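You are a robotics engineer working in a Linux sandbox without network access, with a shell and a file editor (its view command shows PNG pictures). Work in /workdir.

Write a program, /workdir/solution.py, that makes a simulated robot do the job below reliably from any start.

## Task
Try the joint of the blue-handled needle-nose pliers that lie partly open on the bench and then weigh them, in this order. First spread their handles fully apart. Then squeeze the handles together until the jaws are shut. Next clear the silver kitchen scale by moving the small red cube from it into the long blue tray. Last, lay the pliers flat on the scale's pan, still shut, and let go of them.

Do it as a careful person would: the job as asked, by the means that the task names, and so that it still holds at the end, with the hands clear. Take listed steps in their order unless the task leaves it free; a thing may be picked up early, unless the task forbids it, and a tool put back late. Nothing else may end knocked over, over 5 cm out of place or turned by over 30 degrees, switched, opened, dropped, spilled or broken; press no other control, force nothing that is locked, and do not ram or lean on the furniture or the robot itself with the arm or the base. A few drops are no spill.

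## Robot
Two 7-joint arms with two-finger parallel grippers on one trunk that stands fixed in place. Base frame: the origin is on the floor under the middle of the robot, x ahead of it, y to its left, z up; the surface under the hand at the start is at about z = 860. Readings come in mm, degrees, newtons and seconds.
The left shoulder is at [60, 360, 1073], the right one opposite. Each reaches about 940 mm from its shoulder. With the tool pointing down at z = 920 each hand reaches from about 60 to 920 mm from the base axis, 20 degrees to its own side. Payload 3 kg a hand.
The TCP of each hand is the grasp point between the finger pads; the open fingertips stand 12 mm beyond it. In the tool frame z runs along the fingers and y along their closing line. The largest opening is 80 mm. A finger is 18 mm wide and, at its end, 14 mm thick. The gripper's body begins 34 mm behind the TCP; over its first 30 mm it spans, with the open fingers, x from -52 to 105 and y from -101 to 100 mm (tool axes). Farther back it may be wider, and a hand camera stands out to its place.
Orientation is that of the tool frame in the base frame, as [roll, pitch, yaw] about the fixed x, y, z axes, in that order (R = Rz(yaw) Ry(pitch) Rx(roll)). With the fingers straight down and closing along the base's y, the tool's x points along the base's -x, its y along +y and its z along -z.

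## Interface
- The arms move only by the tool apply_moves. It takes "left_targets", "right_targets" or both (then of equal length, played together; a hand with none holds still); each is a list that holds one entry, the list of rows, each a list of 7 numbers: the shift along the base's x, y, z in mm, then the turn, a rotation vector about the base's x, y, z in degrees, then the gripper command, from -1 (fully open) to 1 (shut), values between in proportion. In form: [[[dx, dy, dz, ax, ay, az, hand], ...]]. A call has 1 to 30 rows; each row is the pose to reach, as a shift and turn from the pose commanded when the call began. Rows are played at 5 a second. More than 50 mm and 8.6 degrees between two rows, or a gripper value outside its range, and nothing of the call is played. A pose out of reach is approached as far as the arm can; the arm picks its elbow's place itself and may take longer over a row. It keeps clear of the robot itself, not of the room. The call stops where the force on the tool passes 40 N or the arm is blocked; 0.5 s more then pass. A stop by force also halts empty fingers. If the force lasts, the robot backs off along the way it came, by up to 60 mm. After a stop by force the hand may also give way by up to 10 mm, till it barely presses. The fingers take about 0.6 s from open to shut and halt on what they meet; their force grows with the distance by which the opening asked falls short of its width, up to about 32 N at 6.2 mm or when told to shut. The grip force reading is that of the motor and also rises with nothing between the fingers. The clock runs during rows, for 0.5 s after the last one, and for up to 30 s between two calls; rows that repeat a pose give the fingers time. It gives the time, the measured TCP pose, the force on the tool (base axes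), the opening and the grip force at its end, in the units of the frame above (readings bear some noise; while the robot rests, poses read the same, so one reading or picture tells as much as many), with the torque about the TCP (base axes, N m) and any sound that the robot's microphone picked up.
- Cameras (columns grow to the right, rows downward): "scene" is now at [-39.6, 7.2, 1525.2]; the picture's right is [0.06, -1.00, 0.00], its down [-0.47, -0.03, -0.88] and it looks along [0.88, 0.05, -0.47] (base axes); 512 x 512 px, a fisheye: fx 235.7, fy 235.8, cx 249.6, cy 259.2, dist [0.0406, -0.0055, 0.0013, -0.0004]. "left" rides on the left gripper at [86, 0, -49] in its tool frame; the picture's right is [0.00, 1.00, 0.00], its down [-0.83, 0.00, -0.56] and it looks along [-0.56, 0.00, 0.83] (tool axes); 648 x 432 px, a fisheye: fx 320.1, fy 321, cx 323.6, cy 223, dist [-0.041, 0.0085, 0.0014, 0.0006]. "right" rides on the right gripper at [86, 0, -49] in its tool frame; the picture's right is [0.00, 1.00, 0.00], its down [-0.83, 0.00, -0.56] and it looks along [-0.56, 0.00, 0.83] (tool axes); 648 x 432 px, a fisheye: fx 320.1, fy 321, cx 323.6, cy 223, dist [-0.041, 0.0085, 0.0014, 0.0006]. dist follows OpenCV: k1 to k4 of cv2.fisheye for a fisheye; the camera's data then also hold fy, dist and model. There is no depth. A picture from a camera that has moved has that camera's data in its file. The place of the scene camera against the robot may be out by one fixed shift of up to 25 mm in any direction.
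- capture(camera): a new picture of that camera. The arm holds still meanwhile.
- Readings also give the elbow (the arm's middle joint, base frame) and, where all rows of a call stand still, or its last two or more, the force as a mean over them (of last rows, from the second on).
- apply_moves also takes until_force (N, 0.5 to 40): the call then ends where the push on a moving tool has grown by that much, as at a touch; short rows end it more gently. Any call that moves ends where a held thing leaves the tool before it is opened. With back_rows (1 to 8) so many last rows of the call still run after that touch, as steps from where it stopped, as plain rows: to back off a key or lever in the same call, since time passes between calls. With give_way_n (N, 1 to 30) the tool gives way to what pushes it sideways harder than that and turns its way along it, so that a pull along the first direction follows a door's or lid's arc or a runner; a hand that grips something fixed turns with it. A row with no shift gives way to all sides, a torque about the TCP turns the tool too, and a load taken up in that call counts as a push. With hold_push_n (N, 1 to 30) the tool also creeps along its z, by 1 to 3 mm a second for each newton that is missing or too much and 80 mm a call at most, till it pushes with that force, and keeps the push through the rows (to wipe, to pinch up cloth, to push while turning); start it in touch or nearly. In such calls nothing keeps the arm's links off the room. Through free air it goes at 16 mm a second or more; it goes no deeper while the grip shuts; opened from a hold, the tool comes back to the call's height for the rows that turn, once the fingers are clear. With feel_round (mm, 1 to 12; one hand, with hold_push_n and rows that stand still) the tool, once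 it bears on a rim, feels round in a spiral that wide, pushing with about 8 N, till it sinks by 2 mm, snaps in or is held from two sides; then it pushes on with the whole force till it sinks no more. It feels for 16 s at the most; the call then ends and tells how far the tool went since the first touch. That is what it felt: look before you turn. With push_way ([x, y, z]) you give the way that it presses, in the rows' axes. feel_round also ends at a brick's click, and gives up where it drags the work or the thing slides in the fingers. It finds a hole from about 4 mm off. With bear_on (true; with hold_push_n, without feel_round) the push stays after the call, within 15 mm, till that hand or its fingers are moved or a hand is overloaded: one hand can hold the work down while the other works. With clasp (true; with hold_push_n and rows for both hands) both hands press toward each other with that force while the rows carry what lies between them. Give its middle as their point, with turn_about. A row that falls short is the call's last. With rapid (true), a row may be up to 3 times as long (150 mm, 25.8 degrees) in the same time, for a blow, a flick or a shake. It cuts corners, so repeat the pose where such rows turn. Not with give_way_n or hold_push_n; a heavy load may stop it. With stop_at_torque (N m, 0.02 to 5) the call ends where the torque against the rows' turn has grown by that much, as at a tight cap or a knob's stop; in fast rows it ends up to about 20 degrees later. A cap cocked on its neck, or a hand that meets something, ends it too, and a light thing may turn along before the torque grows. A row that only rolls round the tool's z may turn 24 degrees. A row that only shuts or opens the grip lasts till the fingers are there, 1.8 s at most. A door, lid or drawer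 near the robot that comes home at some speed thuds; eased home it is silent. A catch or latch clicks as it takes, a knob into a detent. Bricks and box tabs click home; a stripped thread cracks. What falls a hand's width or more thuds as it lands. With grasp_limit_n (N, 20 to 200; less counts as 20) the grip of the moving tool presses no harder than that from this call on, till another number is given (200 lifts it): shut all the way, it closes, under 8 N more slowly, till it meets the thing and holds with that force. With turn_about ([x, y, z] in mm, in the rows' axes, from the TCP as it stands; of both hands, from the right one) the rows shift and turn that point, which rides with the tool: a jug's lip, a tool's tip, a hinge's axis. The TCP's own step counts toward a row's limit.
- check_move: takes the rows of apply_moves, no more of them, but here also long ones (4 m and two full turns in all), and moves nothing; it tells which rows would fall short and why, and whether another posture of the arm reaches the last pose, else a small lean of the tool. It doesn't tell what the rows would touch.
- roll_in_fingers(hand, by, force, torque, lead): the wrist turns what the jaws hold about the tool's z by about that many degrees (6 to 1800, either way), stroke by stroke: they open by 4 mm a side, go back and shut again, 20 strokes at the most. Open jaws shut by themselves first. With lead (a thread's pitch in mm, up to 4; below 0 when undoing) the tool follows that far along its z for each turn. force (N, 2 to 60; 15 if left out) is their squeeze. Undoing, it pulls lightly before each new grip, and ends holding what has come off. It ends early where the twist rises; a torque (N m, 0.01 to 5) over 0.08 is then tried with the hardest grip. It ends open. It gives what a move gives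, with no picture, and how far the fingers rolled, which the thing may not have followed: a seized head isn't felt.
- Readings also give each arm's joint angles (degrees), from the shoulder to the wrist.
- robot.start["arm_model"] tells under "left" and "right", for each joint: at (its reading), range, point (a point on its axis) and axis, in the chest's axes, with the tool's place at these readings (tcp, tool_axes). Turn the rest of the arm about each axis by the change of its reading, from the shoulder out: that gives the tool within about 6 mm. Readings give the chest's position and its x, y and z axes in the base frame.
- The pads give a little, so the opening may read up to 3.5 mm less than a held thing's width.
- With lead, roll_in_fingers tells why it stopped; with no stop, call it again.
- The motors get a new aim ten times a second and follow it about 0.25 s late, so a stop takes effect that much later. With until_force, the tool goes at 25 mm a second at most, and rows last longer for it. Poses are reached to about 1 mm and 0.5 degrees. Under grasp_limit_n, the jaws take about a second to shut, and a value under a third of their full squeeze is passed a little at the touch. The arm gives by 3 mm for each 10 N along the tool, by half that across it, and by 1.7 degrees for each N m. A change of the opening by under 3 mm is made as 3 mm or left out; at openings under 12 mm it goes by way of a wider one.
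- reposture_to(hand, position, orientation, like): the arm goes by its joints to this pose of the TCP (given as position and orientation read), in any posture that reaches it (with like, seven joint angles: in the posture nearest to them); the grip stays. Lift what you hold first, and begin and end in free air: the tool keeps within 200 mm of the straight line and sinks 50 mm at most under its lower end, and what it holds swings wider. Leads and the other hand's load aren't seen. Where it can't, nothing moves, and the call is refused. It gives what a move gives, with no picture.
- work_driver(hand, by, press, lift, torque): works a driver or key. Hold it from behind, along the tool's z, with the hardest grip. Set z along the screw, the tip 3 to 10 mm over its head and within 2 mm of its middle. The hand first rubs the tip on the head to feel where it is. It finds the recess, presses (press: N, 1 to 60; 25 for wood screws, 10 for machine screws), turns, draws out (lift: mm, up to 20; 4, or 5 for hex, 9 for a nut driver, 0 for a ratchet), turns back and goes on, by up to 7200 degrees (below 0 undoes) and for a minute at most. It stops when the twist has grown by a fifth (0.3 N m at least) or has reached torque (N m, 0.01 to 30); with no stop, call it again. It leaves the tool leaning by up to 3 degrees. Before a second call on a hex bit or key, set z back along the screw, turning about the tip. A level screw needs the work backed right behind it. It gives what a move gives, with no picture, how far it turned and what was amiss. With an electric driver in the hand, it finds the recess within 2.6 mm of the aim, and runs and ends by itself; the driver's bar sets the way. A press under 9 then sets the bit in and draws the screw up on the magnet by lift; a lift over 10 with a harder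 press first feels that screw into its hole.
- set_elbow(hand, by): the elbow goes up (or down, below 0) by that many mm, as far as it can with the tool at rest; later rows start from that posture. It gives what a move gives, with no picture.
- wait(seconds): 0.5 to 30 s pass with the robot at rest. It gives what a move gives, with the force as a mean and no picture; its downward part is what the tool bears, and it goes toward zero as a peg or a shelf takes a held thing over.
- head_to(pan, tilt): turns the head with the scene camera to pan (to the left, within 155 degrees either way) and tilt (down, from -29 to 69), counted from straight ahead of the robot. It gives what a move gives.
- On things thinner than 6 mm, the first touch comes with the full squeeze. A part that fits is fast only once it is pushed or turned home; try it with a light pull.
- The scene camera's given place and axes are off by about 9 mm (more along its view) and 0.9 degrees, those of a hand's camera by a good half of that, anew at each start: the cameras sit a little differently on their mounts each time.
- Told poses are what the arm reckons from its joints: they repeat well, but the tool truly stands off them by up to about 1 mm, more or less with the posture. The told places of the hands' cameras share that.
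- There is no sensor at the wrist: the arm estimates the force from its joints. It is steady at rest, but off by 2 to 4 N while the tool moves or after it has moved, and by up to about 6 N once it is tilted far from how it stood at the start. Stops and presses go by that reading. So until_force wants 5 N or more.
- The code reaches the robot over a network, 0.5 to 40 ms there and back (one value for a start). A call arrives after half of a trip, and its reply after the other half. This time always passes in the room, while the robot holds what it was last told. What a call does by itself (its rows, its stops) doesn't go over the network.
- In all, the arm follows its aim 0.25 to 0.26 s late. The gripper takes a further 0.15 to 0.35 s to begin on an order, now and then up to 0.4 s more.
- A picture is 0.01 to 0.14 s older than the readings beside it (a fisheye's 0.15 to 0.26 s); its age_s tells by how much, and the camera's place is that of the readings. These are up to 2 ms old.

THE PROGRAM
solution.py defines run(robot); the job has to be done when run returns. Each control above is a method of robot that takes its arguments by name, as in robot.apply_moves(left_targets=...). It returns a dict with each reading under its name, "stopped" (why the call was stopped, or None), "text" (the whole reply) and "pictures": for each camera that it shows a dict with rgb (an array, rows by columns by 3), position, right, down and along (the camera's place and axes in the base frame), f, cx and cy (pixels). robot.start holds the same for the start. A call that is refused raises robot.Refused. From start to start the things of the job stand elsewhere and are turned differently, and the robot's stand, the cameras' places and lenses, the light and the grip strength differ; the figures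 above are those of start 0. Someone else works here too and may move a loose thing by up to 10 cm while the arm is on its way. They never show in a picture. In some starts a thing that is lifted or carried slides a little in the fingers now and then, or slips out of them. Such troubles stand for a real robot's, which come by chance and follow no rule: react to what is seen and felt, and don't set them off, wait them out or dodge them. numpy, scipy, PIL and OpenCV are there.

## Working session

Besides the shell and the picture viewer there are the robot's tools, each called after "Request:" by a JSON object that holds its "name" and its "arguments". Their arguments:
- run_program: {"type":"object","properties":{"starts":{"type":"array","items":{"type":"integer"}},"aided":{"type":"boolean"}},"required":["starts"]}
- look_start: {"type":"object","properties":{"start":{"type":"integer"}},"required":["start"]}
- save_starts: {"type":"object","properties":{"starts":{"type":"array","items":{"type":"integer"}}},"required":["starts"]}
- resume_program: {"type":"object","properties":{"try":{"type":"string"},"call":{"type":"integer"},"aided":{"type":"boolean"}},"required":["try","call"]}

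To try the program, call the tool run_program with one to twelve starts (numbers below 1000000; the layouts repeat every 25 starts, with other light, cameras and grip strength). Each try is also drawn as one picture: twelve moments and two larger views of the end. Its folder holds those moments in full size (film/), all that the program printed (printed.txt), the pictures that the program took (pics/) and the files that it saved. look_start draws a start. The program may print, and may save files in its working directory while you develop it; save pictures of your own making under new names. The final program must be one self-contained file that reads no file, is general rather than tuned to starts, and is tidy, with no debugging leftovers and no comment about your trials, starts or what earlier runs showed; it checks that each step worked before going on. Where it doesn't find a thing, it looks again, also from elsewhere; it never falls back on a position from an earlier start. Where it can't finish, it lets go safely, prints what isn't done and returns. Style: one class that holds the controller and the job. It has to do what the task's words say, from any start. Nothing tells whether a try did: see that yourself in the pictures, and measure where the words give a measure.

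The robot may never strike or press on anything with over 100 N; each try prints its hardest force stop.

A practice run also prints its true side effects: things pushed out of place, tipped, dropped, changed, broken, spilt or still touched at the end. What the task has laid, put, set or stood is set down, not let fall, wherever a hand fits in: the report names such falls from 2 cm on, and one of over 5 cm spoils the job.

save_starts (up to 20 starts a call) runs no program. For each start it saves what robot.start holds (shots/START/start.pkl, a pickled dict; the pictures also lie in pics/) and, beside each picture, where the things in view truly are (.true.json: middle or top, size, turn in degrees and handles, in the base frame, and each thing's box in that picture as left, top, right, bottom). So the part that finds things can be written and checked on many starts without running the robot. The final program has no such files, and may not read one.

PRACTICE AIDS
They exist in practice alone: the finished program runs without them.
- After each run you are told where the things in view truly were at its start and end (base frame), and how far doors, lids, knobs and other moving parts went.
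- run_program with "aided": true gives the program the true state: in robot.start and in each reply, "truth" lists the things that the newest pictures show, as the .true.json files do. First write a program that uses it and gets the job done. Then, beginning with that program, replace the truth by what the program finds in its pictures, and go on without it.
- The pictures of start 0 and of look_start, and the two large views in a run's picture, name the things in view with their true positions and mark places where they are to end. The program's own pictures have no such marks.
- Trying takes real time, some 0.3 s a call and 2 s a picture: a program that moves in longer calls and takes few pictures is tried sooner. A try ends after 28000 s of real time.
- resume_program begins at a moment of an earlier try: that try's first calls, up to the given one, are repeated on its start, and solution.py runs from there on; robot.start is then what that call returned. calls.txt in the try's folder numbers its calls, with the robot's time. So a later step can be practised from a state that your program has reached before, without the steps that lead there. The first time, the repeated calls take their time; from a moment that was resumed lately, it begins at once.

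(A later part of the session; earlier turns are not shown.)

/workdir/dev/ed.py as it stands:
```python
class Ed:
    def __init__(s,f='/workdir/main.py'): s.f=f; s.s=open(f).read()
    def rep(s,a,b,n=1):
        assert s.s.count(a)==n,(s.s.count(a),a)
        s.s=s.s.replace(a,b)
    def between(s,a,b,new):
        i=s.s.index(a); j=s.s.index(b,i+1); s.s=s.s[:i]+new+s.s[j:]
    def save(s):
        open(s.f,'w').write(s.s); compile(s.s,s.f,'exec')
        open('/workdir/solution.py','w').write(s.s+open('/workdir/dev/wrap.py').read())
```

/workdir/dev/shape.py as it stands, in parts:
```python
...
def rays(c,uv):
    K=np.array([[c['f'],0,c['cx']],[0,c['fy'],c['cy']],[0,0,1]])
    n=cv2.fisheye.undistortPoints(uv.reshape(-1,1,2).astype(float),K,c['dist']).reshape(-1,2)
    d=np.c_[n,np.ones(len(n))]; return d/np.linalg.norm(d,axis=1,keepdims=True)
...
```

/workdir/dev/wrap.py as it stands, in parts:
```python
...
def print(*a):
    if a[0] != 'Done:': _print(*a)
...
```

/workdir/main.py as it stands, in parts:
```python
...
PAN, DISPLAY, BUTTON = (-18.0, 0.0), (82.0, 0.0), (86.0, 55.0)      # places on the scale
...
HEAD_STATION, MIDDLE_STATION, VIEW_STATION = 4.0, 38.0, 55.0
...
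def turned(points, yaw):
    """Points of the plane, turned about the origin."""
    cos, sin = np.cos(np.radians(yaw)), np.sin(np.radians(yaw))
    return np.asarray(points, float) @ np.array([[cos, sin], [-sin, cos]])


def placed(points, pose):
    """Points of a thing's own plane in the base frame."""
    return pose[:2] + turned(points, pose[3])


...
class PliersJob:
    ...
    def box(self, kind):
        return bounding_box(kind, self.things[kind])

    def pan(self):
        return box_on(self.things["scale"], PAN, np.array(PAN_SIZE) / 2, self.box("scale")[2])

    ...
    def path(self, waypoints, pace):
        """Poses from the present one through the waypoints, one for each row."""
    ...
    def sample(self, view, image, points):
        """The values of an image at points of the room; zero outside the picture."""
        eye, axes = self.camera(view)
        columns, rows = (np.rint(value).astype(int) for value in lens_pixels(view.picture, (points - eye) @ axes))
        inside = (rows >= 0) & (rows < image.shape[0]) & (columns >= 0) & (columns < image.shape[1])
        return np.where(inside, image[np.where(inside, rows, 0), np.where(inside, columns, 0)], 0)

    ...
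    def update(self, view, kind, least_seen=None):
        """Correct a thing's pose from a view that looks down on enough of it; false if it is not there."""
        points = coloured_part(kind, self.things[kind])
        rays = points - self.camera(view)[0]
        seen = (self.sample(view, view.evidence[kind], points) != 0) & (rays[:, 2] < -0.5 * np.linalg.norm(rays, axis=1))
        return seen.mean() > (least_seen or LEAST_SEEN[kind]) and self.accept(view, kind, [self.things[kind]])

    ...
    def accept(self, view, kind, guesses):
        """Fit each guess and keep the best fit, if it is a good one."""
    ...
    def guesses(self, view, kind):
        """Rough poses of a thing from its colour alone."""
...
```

```bash
cd /workdir && sed -n 850,1275p main.py
```

```text
        left = self.pose()[2] - pose[2]
        for _ in range(3):
            before = left
            self.move([pose], TOUCH_PACE, until_force=force)
            left = self.pose()[2] - pose[2]
            if not self.readings["stopped"] or left < 4.0 or before - left < 2.0:
                break
        return left

    def land(self, pose):
        """Feel for the bench under a pose and take up the pose over it; false if something is there."""
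        depth = TIP_GAP + 7.0
        error = self.lower(raised(pose, -depth), 6.0) - depth + TIP_GAP
        if abs(error) > 5.0:
            return False
        self.bench += error
        for thing in self.things.values():
            thing[2] += error
        return self.move([raised(pose, error)], TOUCH_PACE)

    def back_off(self, failed_plan=None):
        """Leave after meeting something unforeseen, and look at everything anew."""
        if failed_plan is not None:
            self.failed_grasps.append(failed_plan.grasp)
        self.rise()
        self.survey()
        return False

    def let_go(self):
        """Set down whatever is held and lift the hand clear."""
        try:
            if self.holding:
                self.lower(raised(self.pose(), self.bench - self.pose()[2]), 6.0)
                self.release(self.opening() + 14.0)
            self.rise()
        except self.robot.Refused as error:
            print("The hand could not be withdrawn:", error)

    # ------------------------------------------------------------------- motion

    def use(self, hand):
        """Park the other arm at its side and work with this one."""
        if hand != self.hand:
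            self.hand = "right" if hand == "left" else "left"
            self.travel(np.array([450.0, 440.0 * SIDE[self.hand], 1200.0, 0.0, 0.0, 0.0]))
            self.hand = hand

    def pose(self):
        axes = Rotation.from_euler("xyz", self.readings[self.hand + "_orientation"], degrees=True)
        roll, pitch, yaw = Rotation.from_matrix(axes.as_matrix() @ POINTING_DOWN).as_euler("xyz", degrees=True)
        return unwound(self.hand, np.r_[self.readings[self.hand + "_position"], yaw, -pitch, roll])

    def opening(self):
        return self.readings[self.hand + "_opening"]

    def path(self, waypoints, pace):
        """Poses from the present one through the waypoints, one for each row."""
        poses, start = [], self.pose()
        for goal in waypoints:
            goal = unwound(self.hand, goal)
            change = goal - start
            count = int(max(np.linalg.norm(change[:3]) / pace[0], np.linalg.norm(change[3:]) / pace[1])) + 1
            poses += [within_reach(self.hand, start + change * (k + 1) / count) for k in range(count)]
            start = goal
        return poses

    def rows(self, poses, openings=None):
        """Rows of a call that begins at the present pose."""
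        start, rows, turn = self.pose(), [], np.zeros(3)
        for pose, opening in zip(poses, openings or [self.grip[self.hand]] * len(poses)):
            short = Rotation.from_matrix(rotation(pose) @ rotation(start).T).as_rotvec(degrees=True)
            long = short * (1.0 - 360.0 / max(np.linalg.norm(short), 1e-9))
            turn = short if np.linalg.norm(short - turn) <= np.linalg.norm(long - turn) else long
            command = np.clip(1.0 - 2.0 * opening / MAX_OPENING, -1.0, 1.0)
            rows.append([float(value) for value in (*(pose[:3] - start[:3]), *turn, command)])
        return rows

    def play(self, poses, openings=None, **options):
        rows = self.rows(poses, openings)
        self.readings.update(self.robot.apply_moves(**{self.hand + "_targets": [rows]}, **options))
        return not self.readings["stopped"]

    def move(self, waypoints, pace, **options):
        """Move through the waypoints; true if the hand got to the last one."""
        poses = self.path(waypoints, pace)
        poses.append(poses[-1])
        for first in range(0, len(poses), 30):
            if not self.play(poses[first:first + 30], **options):
                return False
        miss = self.pose() - poses[-1]
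        return np.linalg.norm(miss[:3]) < 5.0 and np.abs(wrap(miss[3:])).max() < 3.0

    def travel(self, goal, opening=None):
        """Go to a pose in free air, over the top of the things."""
        if opening is not None:
            self.grip[self.hand] = opening
        start = self.pose()
        waypoints = [goal]
        if np.linalg.norm((goal - start)[:2]) > 80.0 or abs(wrap(goal[3] - start[3])) > 20.0:
            height = self.bench + VIEW_HEIGHT
            waypoints = [raised(pose, height - pose[2]) for pose in (start, goal) if pose[2] < height - 5.0] + [goal]
        if not (self.move(waypoints, FREE_PACE) or self.move([goal], CARRY_PACE, until_force=15.0)):
            raise RuntimeError("the arm did not get where it was sent")
        if opening is not None and abs(self.opening() - opening) > 2.0:
            self.set_opening(opening)

    def rise(self):
        self.move([raised(self.pose(), 20.0), raised(self.pose(), APPROACH + 10.0)], CARRY_PACE)

    def set_opening(self, opening, gently=False):
        count = int(abs(opening - self.opening()) / 4.0) + 1 if gently else 1
        openings = [*np.linspace(self.opening(), opening, count + 1)[1:], opening, opening]
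        self.grip[self.hand] = opening
        self.play([self.pose()] * len(openings), openings)

    # ------------------------------------------------------------------ looking

    def survey(self):
        """Find all things from above, going on to other lookouts while one is missing."""
        missing = list(KINDS)
        for number, lookout in enumerate(LOOKOUTS):
            x, y, z, yaw = lookout
            side = SIDE[self.hand]
            self.travel(np.array([x, side * y, z, side * yaw, 0.0, 0.0]), opening=MAX_OPENING)
            view = self.capture()
            missing = [kind for kind in missing if not self.find(view, kind)]
            if number == 0:
                self.overview = view
            if not missing:
                self.overview.things = dict(self.things)
                return
        raise RuntimeError("not found: " + ", ".join(missing))

    def viewpoint(self, kind, yaw, tilt):
        """The pose from which the hand camera looks at a thing from close by."""
        thing = self.things[kind]
        point = np.r_[placed([VIEW_STATION if kind == "pliers" else 0.0, 0.0], thing), thing[2]]
        pose = np.array([0.0, 0.0, thing[2] + VIEW_HEIGHT, yaw, np.clip(tilt, -24.0, 8.0), 0.0])
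        eye, sight = rotation(pose) @ CAMERA_PLACE, rotation(pose) @ CAMERA_AXIS
        pose[:2] = (point - eye + sight * (VIEW_HEIGHT + eye[2]) / sight[2])[:2]
        return within_reach(self.hand, pose)

    def look_at(self, kind, like=None):
        """Update the things from close by, with the hand turned like a given pose or as it is."""
        like = self.pose() if like is None else like
        for again in (False, True):
            pose = self.viewpoint(kind, like[3], like[4])
            if not wrist_allows(self.hand, pose):
                pose = self.viewpoint(kind, bearing(self.hand, pose), 0.0)
            self.travel(pose, opening=MAX_OPENING)
            view = self.capture()
            unfound = [other for other in KINDS if not self.update(view, other)]
            if kind not in unfound and (again or not any(self.has_gone(view, other) for other in unfound)):
                return view
            self.survey()
            like = np.r_[like[:3], bearing(self.hand, self.things[kind]), 0.0, 0.0]
        return None

    def calibrate(self):
        """Find how the hand camera sits on its mount, from the pliers seen from two sides."""
        for _ in range(3):
            if self.hand in self.calibrated:
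                return
            views, poses = [], []
            for turn in (-55.0, 55.0):
                yaw = bearing(self.hand, self.things["pliers"]) + SIDE[self.hand] * turn
                view = self.look_at("pliers", np.array([0.0, 0.0, 0.0, yaw, 0.0, 0.0]))
                if view is not None:
                    views.append(view)
                    poses.append(self.things["pliers"])
            if len(views) == 2 and self.fit_mount(views, poses):
                self.calibrated.add(self.hand)
                for view, kind in product([self.overview, views[-1]], KINDS):
                    self.update(view, kind)

    def capture(self):
        self.readings.update(self.robot.capture(camera=self.hand))
        return self.view_of(self.readings["pictures"][self.hand])

    def view_of(self, picture):
        rays = self.rays[self.hand]
        axes = Rotation.from_matrix(np.column_stack([picture[name] for name in ("right", "down", "along")])).as_matrix()
        height = picture["position"][2] - self.bench
        usable = ((rays[..., 2] > np.cos(np.radians(LENS_ANGLE))) & (rays @ axes[2] < -height / SIGHT_RANGE)
                  & ~hidden_by_hand(rays @ (axes.T @ rotation(self.pose())), self.opening()))
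        evidence = colour_evidence(picture["rgb"], usable, picture["f"] / height)
        edges = {kind: rays[colour_edges(evidence[kind] * (rays @ axes[2] < -0.35))] for kind in KINDS}
        return SimpleNamespace(hand=self.hand, picture=picture, axes=axes, evidence=evidence, edges=edges)

    def camera(self, view, mount=None):
        """The true place and axes of the camera of a view."""
        mount = self.mount[view.hand] if mount is None else mount
        return (np.asarray(view.picture["position"]) + view.axes @ mount[:3],
                view.axes @ Rotation.from_rotvec(mount[3:], degrees=True).as_matrix())

    def sample(self, view, image, points):
        """The values of an image at points of the room; zero outside the picture."""
        eye, axes = self.camera(view)
        columns, rows = (np.rint(value).astype(int) for value in lens_pixels(view.picture, (points - eye) @ axes))
        inside = (rows >= 0) & (rows < image.shape[0]) & (columns >= 0) & (columns < image.shape[1])
        return np.where(inside, image[np.where(inside, rows, 0), np.where(inside, columns, 0)], 0)

    def find(self, view, kind):
        """Look for a thing where it was and then in the whole view; true if it is found."""
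        found = kind in self.things and self.update(view, kind, 0.6) or self.accept(view, kind, self.guesses(view, kind))
        if found and kind == "scale":
            self.orient_scale(view)
        return found

    def update(self, view, kind, least_seen=None):
        """Correct a thing's pose from a view that looks down on enough of it; false if it is not there."""
        points = coloured_part(kind, self.things[kind])
        rays = points - self.camera(view)[0]
        seen = (self.sample(view, view.evidence[kind], points) != 0) & (rays[:, 2] < -0.5 * np.linalg.norm(rays, axis=1))
        return seen.mean() > (least_seen or LEAST_SEEN[kind]) and self.accept(view, kind, [self.things[kind]])

    def has_gone(self, view, kind):
        seen, match = self.agreement(view, kind, self.things[kind])
        return seen > 0.3 and match < 0.35

    def accept(self, view, kind, guesses):
        """Fit each guess and keep the best fit, if it is a good one."""
        fits = [self.fit(view, kind, guess) for guess in guesses]
        rated = [(*self.agreement(view, kind, pose), pose) for pose in fits]
        least_match = 0.62 if kind == "cube" and kind in self.things else 0.78
        good = [(match, pose) for seen, match, pose in rated if seen > 0.8 * LEAST_SEEN[kind] and match > least_match]
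        if not good:
            return False
        self.things[kind] = max(good, key=lambda entry: entry[0])[1]
        return True

    def orient_scale(self, view):
        """Point the scale's yaw to its end with the greenish display and the dark button."""
        scale = self.things["scale"]
        image = np.log(cv2.blur(view.picture["rgb"], (3, 3)) + 5.0)
        square = lattice(np.linspace(-1.0, 1.0, 15), np.linspace(-1.0, 1.0, 15))
        scores = []
        for way in (1.0, -1.0):
            display, button = (at_height(placed(way * zone, scale), self.box("scale")[2])
                               for zone in (DISPLAY + square * [11.0, 30.0], BUTTON + square * 15.0))
            greenness = self.sample(view, image @ [-0.5, 1.0, -0.5], display)
            darkest, brightest = np.percentile(self.sample(view, image[..., 1], button), [8, 70])
            covered = (self.sample(view, view.evidence["cube"], button) >= 0).any()
            scores.append(8.0 * np.percentile(greenness, 92) + (0.0 if covered else brightest - darkest))
        scale[3] += 180.0 * np.argmax(scores)

    def cube_upright(self):
        """Look for the letter on the cube's top.

        If no view shows it there, the cube's yaw is pointed to the side that is most like it.
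        """
        sides = []
        for turn in (0.0, 90.0, -90.0, -180.0):
            yaw = bearing(self.hand, self.things["cube"]) + SIDE[self.hand] * turn
            view = self.look_at("cube", np.array([0.0, 0.0, 0.0, yaw, 8.0, 0.0]))
            if view is not None:
                cube = self.things["cube"]
                if self.letter_on(view, cube[3], 0.0) > 0.55:
                    return True
                sides += [(self.letter_on(view, side, 90.0), side) for side in cube[3] + np.arange(0, 360, 90)]
        if sides:
            self.things["cube"][3] += 90.0 * round((max(sides)[1] - self.things["cube"][3]) / 90.0)
        return not sides

    def letter_on(self, view, yaw, lean):
        """How well the cube's top (lean 0) or its side toward yaw (lean 90) shows the letter."""
        half, steps = SIZE["cube"][0] / 2, np.arange(-12.5, 13.0, 0.5)
        face = Rotation.from_euler("yz", [lean, yaw], degrees=True).as_matrix()
        middle = self.things["cube"][:3] + [0.0, 0.0, half] + half * face[:, 2]
        sight = self.camera(view)[0] - middle
        if sight @ face[:, 2] < 0.25 * np.linalg.norm(sight):
            return 0.0
        points = middle + np.stack(np.meshgrid(steps, steps), -1) @ face[:, :2].T
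        return letter_likeness(np.log(self.sample(view, view.picture["rgb"][..., 0], points) + 5.0))

    def guesses(self, view, kind):
        """Rough poses of a thing from its colour alone."""
        if kind == "cube":
            return self.cube_guesses(view)
        z = self.bench + (2.0 * HANDLE_RADIUS if kind == "pliers" else SIZE[kind][2])
        seen = self.sample(view, view.evidence[kind], at_height(MAP, z)).astype(np.float32)
        seen[~self.bench_top(view) & (seen > 0)] = 0.0
        if kind == "pliers":
            shapes = [np.array([0.0, 0.0, 0.0, yaw, joint, 0.0, 0.0]) for yaw in range(0, 360, 6) for joint in (2, 14, 27)]
        else:
            shapes = [np.array([0.0, 0.0, 0.0, yaw]) for yaw in range(0, 180, 6)]
        best_score, best = 0.0, []
        for shape in shapes:
            cells = np.rint(coloured_part(kind, shape)[:, :2] / MAP_CELL).astype(int)
            half = np.abs(cells).max() + 9
            inside = np.zeros((2 * half + 1, 2 * half + 1), np.float32)
            inside[cells[:, 0] + half, cells[:, 1] + half] = 1.0
            inside = cv2.dilate(inside, np.ones((3, 3)))
            rim = cv2.dilate(inside, np.ones((15, 15))) - cv2.dilate(inside, np.ones((3, 3)))
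            template = inside / inside.sum() - 0.9 * rim / rim.sum()
            scores = cv2.filter2D(seen, -1, template, borderType=cv2.BORDER_CONSTANT)
            cell = np.unravel_index(scores.argmax(), scores.shape)
            if scores[cell] > best_score:
                best_score, best = scores[cell], [np.r_[MAP[cell], self.bench, shape[3:]]]
        return best

    def bench_top(self, view):
        """The cells of the map within the outline of the wood that a view shows."""
        wood = (self.sample(view, view.evidence["wood"], at_height(MAP, self.bench)) > 0).astype(np.uint8)
        cells = cv2.findNonZero(cv2.morphologyEx(wood, cv2.MORPH_OPEN, np.ones((7, 7))))
        return (wood if cells is None else cv2.fillConvexPoly(np.zeros_like(wood), cv2.convexHull(cells), 1)) > 0

    def cube_guesses(self, view):
        """One guess for each third of a quarter turn and each red patch that may be the cube.

        It is first sought on the scale; red patches on the bench are then noted as other things.
        """
        eye, axes = self.camera(view)
        _, _, stats, centres = cv2.connectedComponentsWithStats((view.evidence["cube"] > 0).astype(np.uint8))
        guesses = []
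        for column, row in np.rint(centres[1:][stats[1:, cv2.CC_STAT_AREA] > 40]).astype(int):
            ray = axes @ self.rays[view.hand][row, column]
            for level in self.bench + np.array([SIZE["scale"][2], TRAY_FLOOR, 0.0]):
                point = (eye + ray * (level + 20.0 - eye[2]) / ray[2])[:2]
                if abs(self.level_under(point) - level) < 1.0:
                    break
            if "cube" in self.things:
                possible = (np.linalg.norm(point - self.things["cube"][:2]) < 200.0
                            and all(np.linalg.norm(point - other) > 30.0 for other in self.other_reds))
            else:
                possible = level > self.bench
                self.other_reds += [] if possible or "scale" not in self.things else [point]
            guesses += [np.r_[point, level, yaw] for yaw in (0.0, 30.0, 60.0) if possible]
        return guesses

    def edge_errors(self, view, kind, pose, edges, mount=None):
        """How far edges lie off a thing's silhouette, in units of their likely error."""
        eye, axes = self.camera(view, mount)
        rays = edges @ axes.T
        height = eye[2] - pose[2]
        error = 0.004 * height / np.maximum(-rays[:, 2], 0.3) ** (1 if kind == "pliers" else 2)
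        return silhouette_distance(kind, pose, eye, rays) / error

    def near_edges(self, view, kind, pose, reach):
        eye, axes = self.camera(view)
        edges = view.edges[kind]
        edges = edges[np.abs(silhouette_distance(kind, pose, eye, edges @ axes.T)) < reach]
        return edges[::len(edges) // 400 + 1]

    def resting_prior(self, kind, guess):
        """The pose that a thing at rest near a guess should have, and how far each entry may be off."""
        if kind != "pliers":
            level = self.level_under(guess) if kind == "cube" else self.bench
            return np.r_[guess[:2], level, guess[3]], np.array([20.0, 20.0, 0.01, 30.0])
        underside = footprint(kind, guess)
        beside = [plane_distance(underside, self.box(other)) for other in ("scale", "tray") if other in self.things]
        propped = any(distances.min() < -2.0 < distances.max() for distances in beside)
        lean = 8.0 if propped and self.hand in self.calibrated else 0.1
        height = lean if self.hand in self.calibrated else 4.0
        return (np.r_[guess[:2], np.median(self.level_under(underside)), guess[3:5], 0.0, 0.0],
                np.array([20.0, 20.0, height, 30.0, 30.0, lean, lean]))

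    def fit(self, view, kind, guess, prior=None):
        """The pose near a guess at which a thing's silhouette best fits the edges of its colour."""
        def residuals(pose):
            return np.r_[softened(self.edge_errors(view, kind, pose, edges), scale), (pose - expected) / doubt]

        pose = np.array(guess, float)
        for reach, scale in ((22.0, 4.0), (10.0, 1.5), (5.0, 1.0)):
            expected, doubt = prior or self.resting_prior(kind, pose)
            edges = self.near_edges(view, kind, pose, reach)
            if len(edges) < 20:
                break
            pose = least_squares(residuals, pose, x_scale=np.minimum(doubt, 1.0) ** 0.25, max_nfev=30).x
        return pose

    def agreement(self, view, kind, pose):
        """The share of a thing that a view could show, and how well its colour fills just that."""
        evidence = view.evidence[kind]
        top = coloured_part(kind, pose)
        seen = np.mean(self.sample(view, evidence, top) != 0)
        eye, axes = self.camera(view)
        middle = top.mean(0)
        radius = np.linalg.norm(top - middle, axis=1).max() + 45.0
        distance = np.linalg.norm(middle - eye)
        cone = self.rays[view.hand] @ (axes.T @ (middle - eye) / distance)
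        rows, columns = np.nonzero((evidence != 0) & (cone > np.sqrt(max(1.0 - (radius / distance) ** 2, 0.0))))
        rows, columns = rows[::len(rows) // 9000 + 1], columns[::len(rows) // 9000 + 1]
        outside = silhouette_distance(kind, pose, eye, self.rays[view.hand][rows, columns] @ axes.T)
        own = evidence[rows, columns] > 0
        blur = 0.006 * distance
        within, around = own[outside < -min(blur, 2.5)], own[(outside > 2.0 * blur) & (outside < 2.0 * blur + 10.0)]
        if len(within) < 10:
            return 0.0, 0.0
        return seen, within.mean() - (around.mean() if len(around) > 10 else 0.0)

    def fit_mount(self, views, poses):
        """Fit the camera's shift and turn on its mount; false if the views do not agree."""
        if self.overview.hand == self.hand:
            from_above = self.fit(self.overview, "pliers", poses[0])
            if self.agreement(self.overview, "pliers", from_above)[1] > 0.75:
                views, poses = views + [self.overview], poses + [from_above]
        edges = [self.near_edges(view, "pliers", pose, 3.0) for view, pose in zip(views, poses)]
        expected = np.r_[np.zeros(6), self.resting_prior("pliers", poses[0])[0]]
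        doubt = np.array([6.0, 6.0, 6.0, 0.5, 0.5, 0.5, 50.0, 50.0, 0.7, 30.0, 30.0, 0.2, 0.2])

        def errors(values):
            return [self.edge_errors(view, "pliers", values[6:], rays, values[:6])
                    for view, rays in zip(views, edges)]

        def residuals(values):
            return np.concatenate([softened(error, 2.0) for error in errors(values)] + [(values - expected) / doubt])

        values = least_squares(residuals, expected, max_nfev=40).x
        if np.linalg.norm(values[:3]) > 30.0 or max(np.median(np.abs(error)) for error in errors(values)) > 1.0:
            return False
        self.mount[self.hand] = values[:6]
        return True

    def free_bench(self):
        """For each cell of the map, the distance to the nearest unknown thing or the bench's edge."""
        wood = self.sample(self.overview, self.overview.evidence["wood"], at_height(MAP, self.bench)) > 0
        for kind, pose in self.overview.things.items():
            for box in solid_parts(kind, pose) if kind == "pliers" else [bounding_box(kind, pose)]:
                wood |= plane_distance(MAP, box) < (12.0 if kind == "pliers" else 30.0)
        wood = cv2.morphologyEx(wood.astype(np.uint8), cv2.MORPH_CLOSE, np.ones((4, 4)))
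        return cv2.distanceTransform(wood, cv2.DIST_L2, 5) * MAP_CELL


def run(robot):
    PliersJob(robot).run()
```

```bash
cd /workdir && cat dev/wrap.py && python3 - <<'E'
import ast,re,collections
src=open('main.py').read()
t=ast.parse(src)
names=collections.Counter()
for n in ast.walk(t):
    if isinstance(n,ast.Name) and isinstance(n.ctx,ast.Load): names[n.id]+=1
    if isinstance(n,ast.Attribute) and isinstance(n.ctx,ast.Load): names[n.attr]+=1
for n in t.body:
    if isinstance(n,ast.Assign):
        for x in ast.walk(n.targets[0]):
            if isinstance(x,ast.Name) and not names[x.id]: print('unused const',x.id)
    if isinstance(n,(ast.Import,ast.ImportFrom)):
        for a in n.names:
            if not names[a.asname or a.name]: print('unused import',a.name)
for n in ast.walk(t):
    if isinstance(n,ast.FunctionDef):
        if not names[n.name] and n.name not in('__init__',): print('unused func',n.name)
        st=set();ld=set()
        for x in ast.walk(n):
            if isinstance(x,ast.Name):
                (st if isinstance(x.ctx,ast.Store) else ld).add(x.id)
        for a in n.args.args:
            if a.arg not in ld and a.arg!='self': print('unused arg',n.name,a.arg)
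        for s in st-ld:
            if s!='_': print('unused local',n.name,s)
for i,l in enumerate(src.splitlines(),1):
    if len(l)>120: print(i,len(l))
print(collections.Counter(len(l)>100 for l in src.splitlines()), sum(len(l)>110 for l in src.splitlines()))
E
cat main.py dev/wrap.py > solution.py
```

```text
# ---- development wrapper
import pickle, time, traceback
np.set_printoptions(precision=1, suppress=True, linewidth=200)
class Spy:
    def __init__(s, robot):
        s._r = robot; s.start = robot.start; s.Refused = robot.Refused; s.n = 0; s.T = {}; s.raw = {}; s.log = []; s.note(robot.start)
    def note(s, rep):
        for t in rep.get('truth') or []:
            if 'top' not in t: s.raw[t['name']] = t
        th = s.raw
        try:
            h = th['pliers handle']
            s.T['pliers'] = np.r_[h['pivot'][:2], h['pivot'][2]-5, th['needle-nose pliers']['yaw']-h['now']/2, h['now'], th['needle-nose pliers'].get('tilt',0), 0]
            for k, n, o in [('scale', 'kitchen scale', -90), ('tray', 'parts tray', 0), ('cube', 'test cube', 0)]:
                s.T[k] = np.r_[th[n]['centre'][:2], th[n]['foot_top_z'][0], th[n]['yaw']+o]
        except KeyError: pass
    def __getattr__(s, name):
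        f = getattr(s._r, name)
        def g(**kw):
            rep = f(**kw); s.n += 1; s.note(rep)
            if name == 'apply_moves':
                h = 'left' if 'left_targets' in kw else 'right'
                s.log.append(f"   #{s.n} t{rep['time']} {len(kw[h+'_targets'][0])}r {rep[h+'_position']} {rep[h+'_orientation']} F{rep[h+'_contact_force']} op{rep[h+'_opening']} gf{rep[h+'_grip_force']} {rep['stopped'] or ''} {rep.get('sound') or ''} P{s.T.get('pliers')} C{s.T.get('cube')}")
                if rep['stopped'] and 'changed by' not in rep['stopped'] and ('left the' not in rep['stopped'] or np.abs(np.array(kw[h+'_targets'][0])[:, :6]).max() > 3): print('  !', s.n, rep['stopped'].split(': ')[1][:30])
            if name == 'check_move' and any('short' in k for k in rep): s.log.append('   check ' + rep['text'][:200])
            return rep
        return g
def err(k, a, b):
    d = a-b; p = {'tray': 180, 'cube': 90}.get(k, 360); d[3] = (d[3]+p/2) % p-p/2; return d
class Dev(PliersJob):
    views = []
    def capture(s):
        v = super().capture(); s.views.append(dict(picture=v.picture, hand=s.hand, pose=s.pose(), opening=s.opening(), T=dict(s.robot.T), things={k: p.copy() for k, p in s.things.items()}, mount=s.mount[s.hand].copy(), bench=s.bench, n=s.robot.n)); s.last = v; return v
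    def accept(s, view, kind, guesses):
        r = super().accept(view, kind, guesses)
        T = s.robot.T.get(kind)
        s.robot.log.append(f"  {kind} {len(guesses)} {r} " + (f"{s.things[kind]} err {err(kind, s.things[kind], T) if T is not None else ''} %.2f/%.2f" % s.agreement(view, kind, s.things[kind]) if kind in s.things else ''))
        return r
    def has_gone(s, view, kind):
        r = super().has_gone(view, kind); a = s.agreement(view, kind, s.things[kind])
        if a[0] > 0.1: s.robot.log.append(f"  gone {kind} {r} %.2f/%.2f" % a)
        return r
    def best_plan(s, planner):
        t = time.time(); p = super().best_plan(planner)
        s.robot.log.append(f"  plan {planner.__name__} {time.time()-t:.1f}s " + (f"cost {p.cost:.1f} grasp {p.grasp} op {p.opening:.0f} w {p.width} goal {p.goal} rel {p.release}" if p else 'NONE')); return p
    def fit(s, view, kind, guess, prior=None):
        p = super().fit(view, kind, guess, prior)
        if prior: s.robot.log.append(f"  held {p} exp {guess} true {s.robot.T.get(kind)} sag {footprint(kind, guess)[:, 2].min()-footprint(kind, p)[:, 2].min():.1f} %.2f/%.2f" % s.agreement(view, kind, p))
        return p
    def letter_on(s, view, yaw, lean):
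        r = super().letter_on(view, yaw, lean)
        if r: s.robot.log.append(f"  letter yaw {wrap(yaw):.0f} lean {lean} {r:.2f} tilt {s.robot.raw.get('test cube', {}).get('tilt')}")
        return r
    def fit_mount(s, views, poses):
        r = super().fit_mount(views, poses); s.robot.log.append(f"  mount {r} {np.round(s.mount[s.hand], 2).tolist()}"); return r
def traced(name):
    def f(s, *a, **k):
        s.robot.log.append(f"> {name} {[x for x in a if isinstance(x, str)]}")
        r = getattr(PliersJob, name)(s, *a, **k)
        if name in STEPS:
            s.robot.log.append(f"< {name} {r}"); (r is True) or (r is False and name == 'clear_scale') or print(' ', name, r, s.robot.n)
        return r
    return f
STEPS = ['spread_handles', 'squeeze_handles', 'clear_scale', 'weigh_pliers', 'check_result', 'move_pliers_aside', 'back_off', 'stand_cube_up']
for n in STEPS + ['survey', 'look_at', 'take', 'transfer', 'land', 'release', 'let_go']: setattr(Dev, n, traced(n))
_print = print
def print(*a):
    if a[0] != 'Done:': _print(*a)
def run(robot):
    spy = Spy(robot); job = Dev(spy)
    try: job.run()
    except Exception: print(traceback.format_exc()[-900:])
    open('trace.txt', 'w').write('\n'.join(spy.log)); pickle.dump(job.views, open('views.pkl', 'wb'))
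619 122
1054 121
1063 121
1133 123
Counter({False: 1204, True: 71}) 24
```

```bash
cd /workdir && cp main.py dev/main_v4.py && python3 - <<'E'
import sys; sys.path.insert(0,'dev')
from ed import Ed
e=Ed()
e.rep('''        goals = [(0.0, np.r_[placed(PAN, scale) - turned([MIDDLE_STATION, 0.0], yaw), self.box("scale")[2], yaw, 0, 0, 0])
                 for yaw in scale[3] + np.arange(45.0, 360.0, 90.0)]
''','''        middle, _, top = self.pan()
        goals = [(0.0, np.r_[middle[:2] - turned([MIDDLE_STATION, 0.0], yaw), top, yaw, 0.0, 0.0, 0.0])
                 for yaw in middle[3] + np.arange(45.0, 360.0, 90.0)]
''')
e.rep('''        pliers, scale = self.things["pliers"], self.things["scale"]
        handles = handle_span''','''        pliers = self.things["pliers"]
        handles = handle_span''')
e.rep('''        found = kind in self.things and self.update(view, kind, 0.6) or self.accept(view, kind, self.guesses(view, kind))
''','''        found = ((kind in self.things and self.update(view, kind, 0.6))
                 or self.accept(view, kind, self.guesses(view, kind)))
''')
e.rep('''        seen = (self.sample(view, view.evidence[kind], points) != 0) & (rays[:, 2] < -0.5 * np.linalg.norm(rays, axis=1))
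''','''        steep = rays[:, 2] < -0.5 * np.linalg.norm(rays, axis=1)
        seen = steep & (self.sample(view, view.evidence[kind], points) != 0)
''')
e.rep('''            shapes = [np.array([0.0, 0.0, 0.0, yaw, joint, 0.0, 0.0]) for yaw in range(0, 360, 6) for joint in (2, 14, 27)]
''','''            shapes = [np.array([0.0, 0.0, 0.0, yaw, joint, 0.0, 0.0])
                      for yaw, joint in product(range(0, 360, 6), (2, 14, 27))]
''')
e.save()
E
awk 'length>116{print FILENAME": "FNR": "length}' main.py; tail -3 solution.py
```

```text
main.py: 951: 117
main.py: 1032: 120
main.py: 1078: 118
main.py: 1260: 117
    try: job.run()
    except Exception: print(traceback.format_exc()[-900:])
    open('trace.txt', 'w').write('\n'.join(spy.log)); pickle.dump(job.views, open('views.pkl', 'wb'))
```

Request:
{"name": "run_program", "arguments": {"starts": [40,31,3,8,14,17], "aided": true}}

```text
start 40: the program ran to its end; ended at 175 s after 133 calls; force stops 0; side effects: none; picture: runs/019_start40/film.png
truly, at the start (base frame, mm): pliers handle middle [640.0, -2.0, 865.0], turned to 11.6 degrees (shut 0.0, open 30.0); test cube middle [798.0, 175.0, 893.0], turned -96.0 degrees; parts tray top [711.0, -188.0, 863.0], turned -15.0 degrees; needle-nose pliers middle [649.0, -35.0, 865.0], turned -175.0 degrees; kitchen scale pan top [750.0, 162.0, 878.0], turned -180.0 degrees; kitchen scale tare button middle [695.0, 266.0, 879.0], slid to -0.0 (shut 0.0, open 2.0); kitchen scale middle [750.0, 180.0, 869.0], turned -180.0 degrees; parts tray middle [711.0, -188.0, 872.0], turned -15.0 degrees; hex driver middle [878.0, 380.0, 866.0], turned 180.0 degrees; ball bearing middle [880.0, 480.0, 863.0], turned -180.0 degrees; failed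 print middle [900.0, -50.0, 871.0], turned 180.0 degrees; ball bearing middle [880.0, 520.0, 863.0], turned -180.0 degrees
truly, at the end (base frame, mm): pliers handle middle [733.0, 164.0, 883.0], turned to 0.0 degrees (shut 0.0, open 30.0); test cube middle [683.0, -179.0, 879.0], turned -126.0 degrees; parts tray top [711.0, -188.0, 863.0], turned -14.0 degrees; needle-nose pliers middle [758.0, 154.0, 883.0], turned -134.0 degrees; kitchen scale pan top [750.0, 162.0, 878.0], turned -180.0 degrees; parts tray middle [711.0, -188.0, 872.0], turned -14.0 degrees; kitchen scale middle [750.0, 180.0, 869.0], turned -180.0 degrees; meter dial middle [514.0, -805.0, 1038.0], turned to 0.0 degrees (shut -60.0, open 60.0); kitchen scale tare button middle [695.0, 266.0, 879.0], slid to -0.0 (shut 0.0, open 2.0); failed print middle [900.0, -50.0, 871.0], turned 180.0 degrees; multimeter middle [515.0, -826.0, 1022.0], turned 178.0 degrees; plain carton middle [529.0, -817.0, 971.0], turned -140.0 degrees
truly, parts that move: pliers handle turns from 0 (shut) to 30 (open) degrees: 11.6 at the start, -0 to 30 on the way, 0 at the end; kitchen scale tare button slides from 0 (shut) to 2 (open) mm: -0 at the start, -0 to -0 on the way, -0 at the end; meter dial turns from -60 (shut) to 60 (open) degrees: 0 at the start, 0 to 0 on the way, 0 at the end; dryer dial turns from -50 (shut) to 50 (open) degrees: -50 at the start, -50 to -50 on the way, -50 at the end; top tool cabinet drawer slides from 0 (shut) to 375 (open) mm: 0 at the start, 0 to 0 on the way, 0 at the end; dryer start button slides from 0 (shut) to 3 (open) mm: -0 at the start, -0 to -0 on the way, -0 at the end; second tool cabinet drawer slides from 0 (shut) to 375 (open) mm: 0 at the start, 0 to 0 on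 the way, 0 at the end
  spread_handles True 23
  squeeze_handles True 50
  ! 93 the held thing left the tool; 
  weigh_pliers False 99
  weigh_pliers True 131

start 31: the program ran to its end; ended at 160 s after 116 calls; force stops 0; side effects: none; picture: runs/019_start31/film.png
truly, at the start (base frame, mm): pliers handle middle [659.0, -35.0, 865.0], turned to 11.6 degrees (shut 0.0, open 30.0); test cube middle [778.0, 238.0, 893.0], turned 166.0 degrees; parts tray top [770.0, -165.0, 863.0], turned -180.0 degrees; needle-nose pliers middle [663.0, -2.0, 865.0], turned -18.0 degrees; kitchen scale pan top [750.0, 162.0, 878.0], turned -180.0 degrees; kitchen scale tare button middle [695.0, 266.0, 879.0], slid to -0.0 (shut 0.0, open 2.0); kitchen scale middle [750.0, 180.0, 869.0], turned -180.0 degrees; parts tray middle [770.0, -165.0, 872.0], turned -180.0 degrees; exhaust switch middle [687.0, -679.0, 1174.0], turned to -12.0 degrees (shut -12.0, open 12.0); bay light switch middle [687.0, -679.0, 1256.0], turned to 12.0 degrees (shut -12.0, open 12.0); failed print middle [881.0, -330.0, 871.0], turned -180.0 degrees; hex driver middle [878.0, 380.0, 866.0], turned 180.0 degrees
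truly, at the end (base frame, mm): pliers handle middle [765.0, 162.0, 883.0], turned to 0.0 degrees (shut 0.0, open 30.0); test cube middle [712.0, -163.0, 879.0], turned 106.0 degrees; parts tray top [770.0, -165.0, 863.0], turned -180.0 degrees; needle-nose pliers middle [740.0, 172.0, 883.0], turned 45.0 degrees; kitchen scale pan top [750.0, 162.0, 878.0], turned 180.0 degrees; kitchen scale middle [750.0, 180.0, 869.0], turned 180.0 degrees; parts tray middle [770.0, -165.0, 872.0], turned -180.0 degrees; meter dial middle [514.0, -805.0, 1038.0], turned to 0.0 degrees (shut -60.0, open 60.0); kitchen scale tare button middle [695.0, 266.0, 879.0], slid to -0.0 (shut 0.0, open 2.0); failed print middle [900.0, -50.0, 871.0], turned 180.0 degrees; multimeter middle [515.0, -826.0, 1022.0], turned 178.0 degrees; plain carton middle [529.0, -817.0, 971.0], turned -140.0 degrees
truly, parts that move: pliers handle turns from 0 (shut) to 30 (open) degrees: 11.6 at the start, 0 to 30 on the way, 0 at the end; kitchen scale tare button slides from 0 (shut) to 2 (open) mm: -0 at the start, -0 to -0 on the way, -0 at the end; exhaust switch turns from -12 (shut) to 12 (open) degrees: -12 at the start, -12 to -12 on the way, -12 at the end; bay light switch turns from -12 (shut) to 12 (open) degrees: 12 at the start, 12 to 12 on the way, 12 at the end; meter dial turns from -60 (shut) to 60 (open) degrees: 0 at the start, 0 to 0 on the way, 0 at the end; dryer dial turns from -50 (shut) to 50 (open) degrees: -50 at the start, -50 to -50 on the way, -50 at the end; top tool cabinet drawer slides from 0 (shut) to 375 (open) mm: 0 at the start, 0 to 0 on the way, 0 at the end; dryer start button slides from 0 (shut) to 3 (open) mm: -0 at the start, -0 to -0 on the way, -0 at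 the end
  spread_handles True 23
  squeeze_handles True 50
  weigh_pliers True 114

start 3: the program ran to its end; ended at 153 s after 112 calls; force stops 0; side effects: none; picture: runs/019_start3/film.png
truly, at the start (base frame, mm): pliers handle middle [719.0, -82.0, 865.0], turned to 11.6 degrees (shut 0.0, open 30.0); test cube middle [755.0, 71.0, 893.0], turned 136.0 degrees; parts tray top [720.0, -215.0, 863.0], turned -180.0 degrees; needle-nose pliers middle [705.0, -52.0, 865.0], turned 13.0 degrees; kitchen scale pan top [700.0, 112.0, 878.0], turned 180.0 degrees; kitchen scale tare button middle [645.0, 216.0, 879.0], slid to -0.0 (shut 0.0, open 2.0); parts tray middle [720.0, -215.0, 872.0], turned -180.0 degrees; kitchen scale middle [700.0, 130.0, 869.0], turned 180.0 degrees; failed print middle [831.0, -380.0, 871.0], turned -180.0 degrees; hex driver middle [828.0, 330.0, 866.0], turned 180.0 degrees
truly, at the end (base frame, mm): pliers handle middle [714.0, 108.0, 883.0], turned to 0.0 degrees (shut 0.0, open 30.0); test cube middle [629.0, -215.0, 879.0], turned 106.0 degrees; parts tray top [720.0, -215.0, 863.0], turned -180.0 degrees; needle-nose pliers middle [690.0, 118.0, 883.0], turned 45.0 degrees; kitchen scale pan top [700.0, 112.0, 878.0], turned -180.0 degrees; exhaust switch middle [637.0, -729.0, 1174.0], turned to -12.0 degrees (shut -12.0, open 12.0); kitchen scale middle [700.0, 130.0, 869.0], turned -180.0 degrees; kitchen scale tare button middle [645.0, 216.0, 879.0], slid to -0.0 (shut 0.0, open 2.0); failed print middle [850.0, -100.0, 871.0], turned 180.0 degrees; parts tray middle [720.0, -215.0, 872.0], turned -180.0 degrees; meter dial middle [464.0, -855.0, 1038.0], turned to 0.0 degrees (shut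 -60.0, open 60.0)
truly, parts that move: pliers handle turns from 0 (shut) to 30 (open) degrees: 11.6 at the start, -0 to 30 on the way, 0 at the end; kitchen scale tare button slides from 0 (shut) to 2 (open) mm: -0 at the start, -0 to -0 on the way, -0 at the end; meter dial turns from -60 (shut) to 60 (open) degrees: 0 at the start, 0 to 0 on the way, 0 at the end; dryer dial turns from -50 (shut) to 50 (open) degrees: -50 at the start, -50 to -50 on the way, -50 at the end; top tool cabinet drawer slides from 0 (shut) to 375 (open) mm: 0 at the start, 0 to 0 on the way, 0 at the end; dryer start button slides from 0 (shut) to 3 (open) mm: -0 at the start, -0 to -0 on the way, -0 at the end; second tool cabinet drawer slides from 0 (shut) to 375 (open) mm: 0 at the start, 0 to 0 on the way, 0 at the end; exhaust switch turns from -12 (shut) to 12 (open) degrees: -12 at the start, -12 to -12 on the way, -12 at the end
  spread_handles True 23
  squeeze_handles True 50
  weigh_pliers True 110

start 8: the program ran to its end; ended at 161 s after 120 calls; force stops 0; side effects: none; picture: runs/019_start8/film.png
truly, at the start (base frame, mm): pliers handle middle [758.0, -53.0, 865.0], turned to 11.6 degrees (shut 0.0, open 30.0); test cube middle [801.0, 124.0, 893.0], turned 19.0 degrees; parts tray top [812.0, -196.0, 863.0], turned 178.0 degrees; needle-nose pliers middle [767.0, -85.0, 865.0], turned -176.0 degrees; kitchen scale pan top [800.0, 162.0, 878.0], turned 180.0 degrees; kitchen scale tare button middle [745.0, 266.0, 879.0], slid to -0.0 (shut 0.0, open 2.0); parts tray middle [812.0, -196.0, 872.0], turned 178.0 degrees; kitchen scale middle [800.0, 180.0, 869.0], turned 180.0 degrees; failed print middle [931.0, -330.0, 871.0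], turned -180.0 degrees; exhaust switch middle [737.0, -679.0, 1174.0], turned to -12.0 degrees (shut -12.0, open 12.0)
truly, at the end (base frame, mm): pliers handle middle [802.0, 175.0, 883.0], turned to 0.0 degrees (shut 0.0, open 30.0); test cube middle [694.0, -191.0, 879.0], turned 50.0 degrees; parts tray top [812.0, -196.0, 863.0], turned 178.0 degrees; needle-nose pliers middle [792.0, 151.0, 883.0], turned 135.0 degrees; kitchen scale pan top [800.0, 162.0, 878.0], turned -180.0 degrees; kitchen scale middle [800.0, 180.0, 869.0], turned -180.0 degrees; meter dial middle [564.0, -805.0, 1038.0], turned to 0.0 degrees (shut -60.0, open 60.0); parts tray middle [812.0, -196.0, 872.0], turned 178.0 degrees; kitchen scale tare button middle [745.0, 266.0, 879.0], slid to -0.0 (shut 0.0, open 2.0); multimeter middle [565.0, -826.0, 1022.0], turned 178.0 degrees
truly, parts that move: pliers handle turns from 0 (shut) to 30 (open) degrees: 11.6 at the start, -0 to 30 on the way, 0 at the end; kitchen scale tare button slides from 0 (shut) to 2 (open) mm: -0 at the start, -0 to -0 on the way, -0 at the end; exhaust switch turns from -12 (shut) to 12 (open) degrees: -12 at the start, -12 to -12 on the way, -12 at the end; meter dial turns from -60 (shut) to 60 (open) degrees: 0 at the start, 0 to 0 on the way, 0 at the end; dryer dial turns from -50 (shut) to 50 (open) degrees: -50 at the start, -50 to -50 on the way, -50 at the end; top tool cabinet drawer slides from 0 (shut) to 375 (open) mm: 0 at the start, 0 to 0 on the way, 0 at the end; second tool cabinet drawer slides from 0 (shut) to 375 (open) mm: 0 at the start, 0 to 0 on the way, 0 at the end; dryer start button slides from 0 (shut) to 3 (open) mm: -0 at the start, -0 to -0 on the way, -0 at the end
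  spread_handles True 23
  squeeze_handles True 50
  weigh_pliers True 118

start 14: the program ran to its end; ended at 206 s after 144 calls; force stops 0; side effects: none; picture: runs/019_start14/film.png
truly, at the start (base frame, mm): pliers handle middle [616.0, -59.0, 865.0], turned to 11.6 degrees (shut 0.0, open 30.0); test cube middle [633.0, 95.0, 893.0], turned -9.0 degrees; parts tray top [710.0, -281.0, 863.0], turned -89.0 degrees; needle-nose pliers middle [595.0, -33.0, 865.0], turned 29.0 degrees; kitchen scale pan top [700.0, 162.0, 878.0], turned 180.0 degrees; kitchen scale tare button middle [645.0, 266.0, 879.0], slid to -0.0 (shut 0.0, open 2.0); kitchen scale middle [700.0, 180.0, 869.0], turned 180.0 degrees; parts tray middle [710.0, -281.0, 872.0], turned -89.0 degrees; hex driver middle [829.0, 380.0, 866.0], turned 180.0 degrees; failed print middle [830.0, -331.0, 871.0], turned 180.0 degrees; fresh desiccant sachet middle [830.0, -440.0, 868.0]; dryer start button middle [919.0, -420.0, 912.0], slid to -0.0 (shut 0.0, open 3.0); dryer dial middle [891.0, -250.0, 887.0], turned to -50.0 degrees (shut -50.0, open 50.0); ball bearing middle [830.0, 480.0, 863.0], turned 180.0 degrees
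truly, at the end (base frame, mm): pliers handle middle [712.0, 158.0, 883.0], turned to 0.0 degrees (shut 0.0, open 30.0); test cube middle [708.0, -189.0, 879.0], turned -38.0 degrees; parts tray top [710.0, -281.0, 863.0], turned -89.0 degrees; needle-nose pliers middle [687.0, 168.0, 883.0], turned 46.0 degrees; kitchen scale pan top [700.0, 162.0, 878.0], turned 180.0 degrees; exhaust switch middle [637.0, -679.0, 1174.0], turned to -12.0 degrees (shut -12.0, open 12.0); kitchen scale middle [700.0, 180.0, 869.0], turned 180.0 degrees; failed print middle [850.0, -50.0, 871.0], turned 180.0 degrees; meter dial middle [464.0, -805.0, 1038.0], turned to 0.0 degrees (shut -60.0, open 60.0); kitchen scale tare button middle [645.0, 266.0, 879.0], slid to -0.0 (shut 0.0, open 2.0); multimeter middle [464.0, -826.0, 1022.0], turned 178.0 degrees; plain carton middle [479.0, -817.0, 971.0], turned -140.0 degrees; parts tray middle [710.0, -281.0, 872.0], turned -89.0 degrees; stickered carton middle [448.0, -797.0, 929.0], turned -173.0 degrees
truly, parts that move: pliers handle turns from 0 (shut) to 30 (open) degrees: 11.6 at the start, -0 to 30 on the way, 0 at the end; kitchen scale tare button slides from 0 (shut) to 2 (open) mm: -0 at the start, -0 to -0 on the way, -0 at the end; dryer start button slides from 0 (shut) to 3 (open) mm: -0 at the start, -0 to -0 on the way, -0 at the end; dryer dial turns from -50 (shut) to 50 (open) degrees: -50 at the start, -50 to -50 on the way, -50 at the end; top tool cabinet drawer slides from 0 (shut) to 375 (open) mm: 0 at the start, 0 to 0 on the way, 0 at the end; second tool cabinet drawer slides from 0 (shut) to 375 (open) mm: 0 at the start, 0 to 0 on the way, 0 at the end; dryer lid turns from 0 (shut) to 100 (open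) degrees: -0 at the start, -0 to -0 on the way, -0 at the end; exhaust switch turns from -12 (shut) to 12 (open) degrees: -12 at the start, -12 to -12 on the way, -12 at the end
  back_off False 17
  spread_handles False 17
  move_pliers_aside None 40
  spread_handles True 56
  squeeze_handles True 83
  weigh_pliers True 142

start 17: the program ran to its end; ended at 195 s after 138 calls; force stops 0; side effects: none; picture: runs/019_start17/film.png
truly, at the start (base frame, mm): pliers handle middle [790.0, -6.0, 865.0], turned to 11.6 degrees (shut 0.0, open 30.0); test cube middle [755.0, 155.0, 893.0], turned 66.0 degrees; parts tray top [820.0, -165.0, 863.0], turned -180.0 degrees; needle-nose pliers middle [819.0, -22.0, 865.0], turned -130.0 degrees; kitchen scale pan top [800.0, 162.0, 878.0], turned 180.0 degrees; kitchen scale tare button middle [745.0, 266.0, 879.0], slid to -0.0 (shut 0.0, open 2.0); parts tray middle [820.0, -165.0, 872.0], turned -180.0 degrees; kitchen scale middle [800.0, 180.0, 869.0], turned 180.0 degrees
truly, at the end (base frame, mm): pliers handle middle [786.0, 167.0, 883.0], turned to 0.0 degrees (shut 0.0, open 30.0); test cube middle [725.0, -162.0, 879.0], turned 35.0 degrees; parts tray top [820.0, -165.0, 863.0], turned -180.0 degrees; needle-nose pliers middle [810.0, 157.0, 883.0], turned -135.0 degrees; kitchen scale pan top [800.0, 162.0, 878.0], turned -180.0 degrees; kitchen scale middle [800.0, 180.0, 869.0], turned -180.0 degrees; parts tray middle [820.0, -165.0, 872.0], turned -180.0 degrees; meter dial middle [564.0, -805.0, 1038.0], turned to 0.0 degrees (shut -60.0, open 60.0); kitchen scale tare button middle [745.0, 266.0, 879.0], slid to -0.0 (shut 0.0, open 2.0); multimeter middle [565.0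, -826.0, 1022.0], turned 178.0 degrees
truly, parts that move: pliers handle turns from 0 (shut) to 30 (open) degrees: 11.6 at the start, -0 to 30 on the way, 0 at the end; kitchen scale tare button slides from 0 (shut) to 2 (open) mm: -0 at the start, -0 to -0 on the way, -0 at the end; meter dial turns from -60 (shut) to 60 (open) degrees: 0 at the start, 0 to 0 on the way, 0 at the end; dryer dial turns from -50 (shut) to 50 (open) degrees: -50 at the start, -50 to -50 on the way, -50 at the end; top tool cabinet drawer slides from 0 (shut) to 375 (open) mm: 0 at the start, 0 to 0 on the way, 0 at the end; second tool cabinet drawer slides from 0 (shut) to 375 (open) mm: 0 at the start, 0 to 0 on the way, 0 at the end; dryer start button slides from 0 (shut) to 3 (open) mm: -0 at the start, -0 to -0 on the way, -0 at the end
  move_pliers_aside None 30
  spread_handles True 46
  squeeze_handles True 73
  weigh_pliers True 136
```

```bash
cd /workdir && ls runs | tail -8 && sed -n '951p;1032p;1078p;1260p' main.py && diff <(cat main.py dev/wrap.py) solution.py | head -5; grep -n "truth\|pickle\|open(\|trial\|start [0-9]" main.py
```

```text
018_start63
018_start69
019_start14
019_start17
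019_start3
019_start31
019_start40
019_start8
            waypoints = [raised(pose, height - pose[2]) for pose in (start, goal) if pose[2] < height - 5.0] + [goal]
        axes = Rotation.from_matrix(np.column_stack([picture[name] for name in ("right", "down", "along")])).as_matrix()
        good = [(match, pose) for seen, match, pose in rated if seen > 0.8 * LEAST_SEEN[kind] and match > least_match]
            return np.concatenate([softened(error, 2.0) for error in errors(values)] + [(values - expected) / doubt])
```

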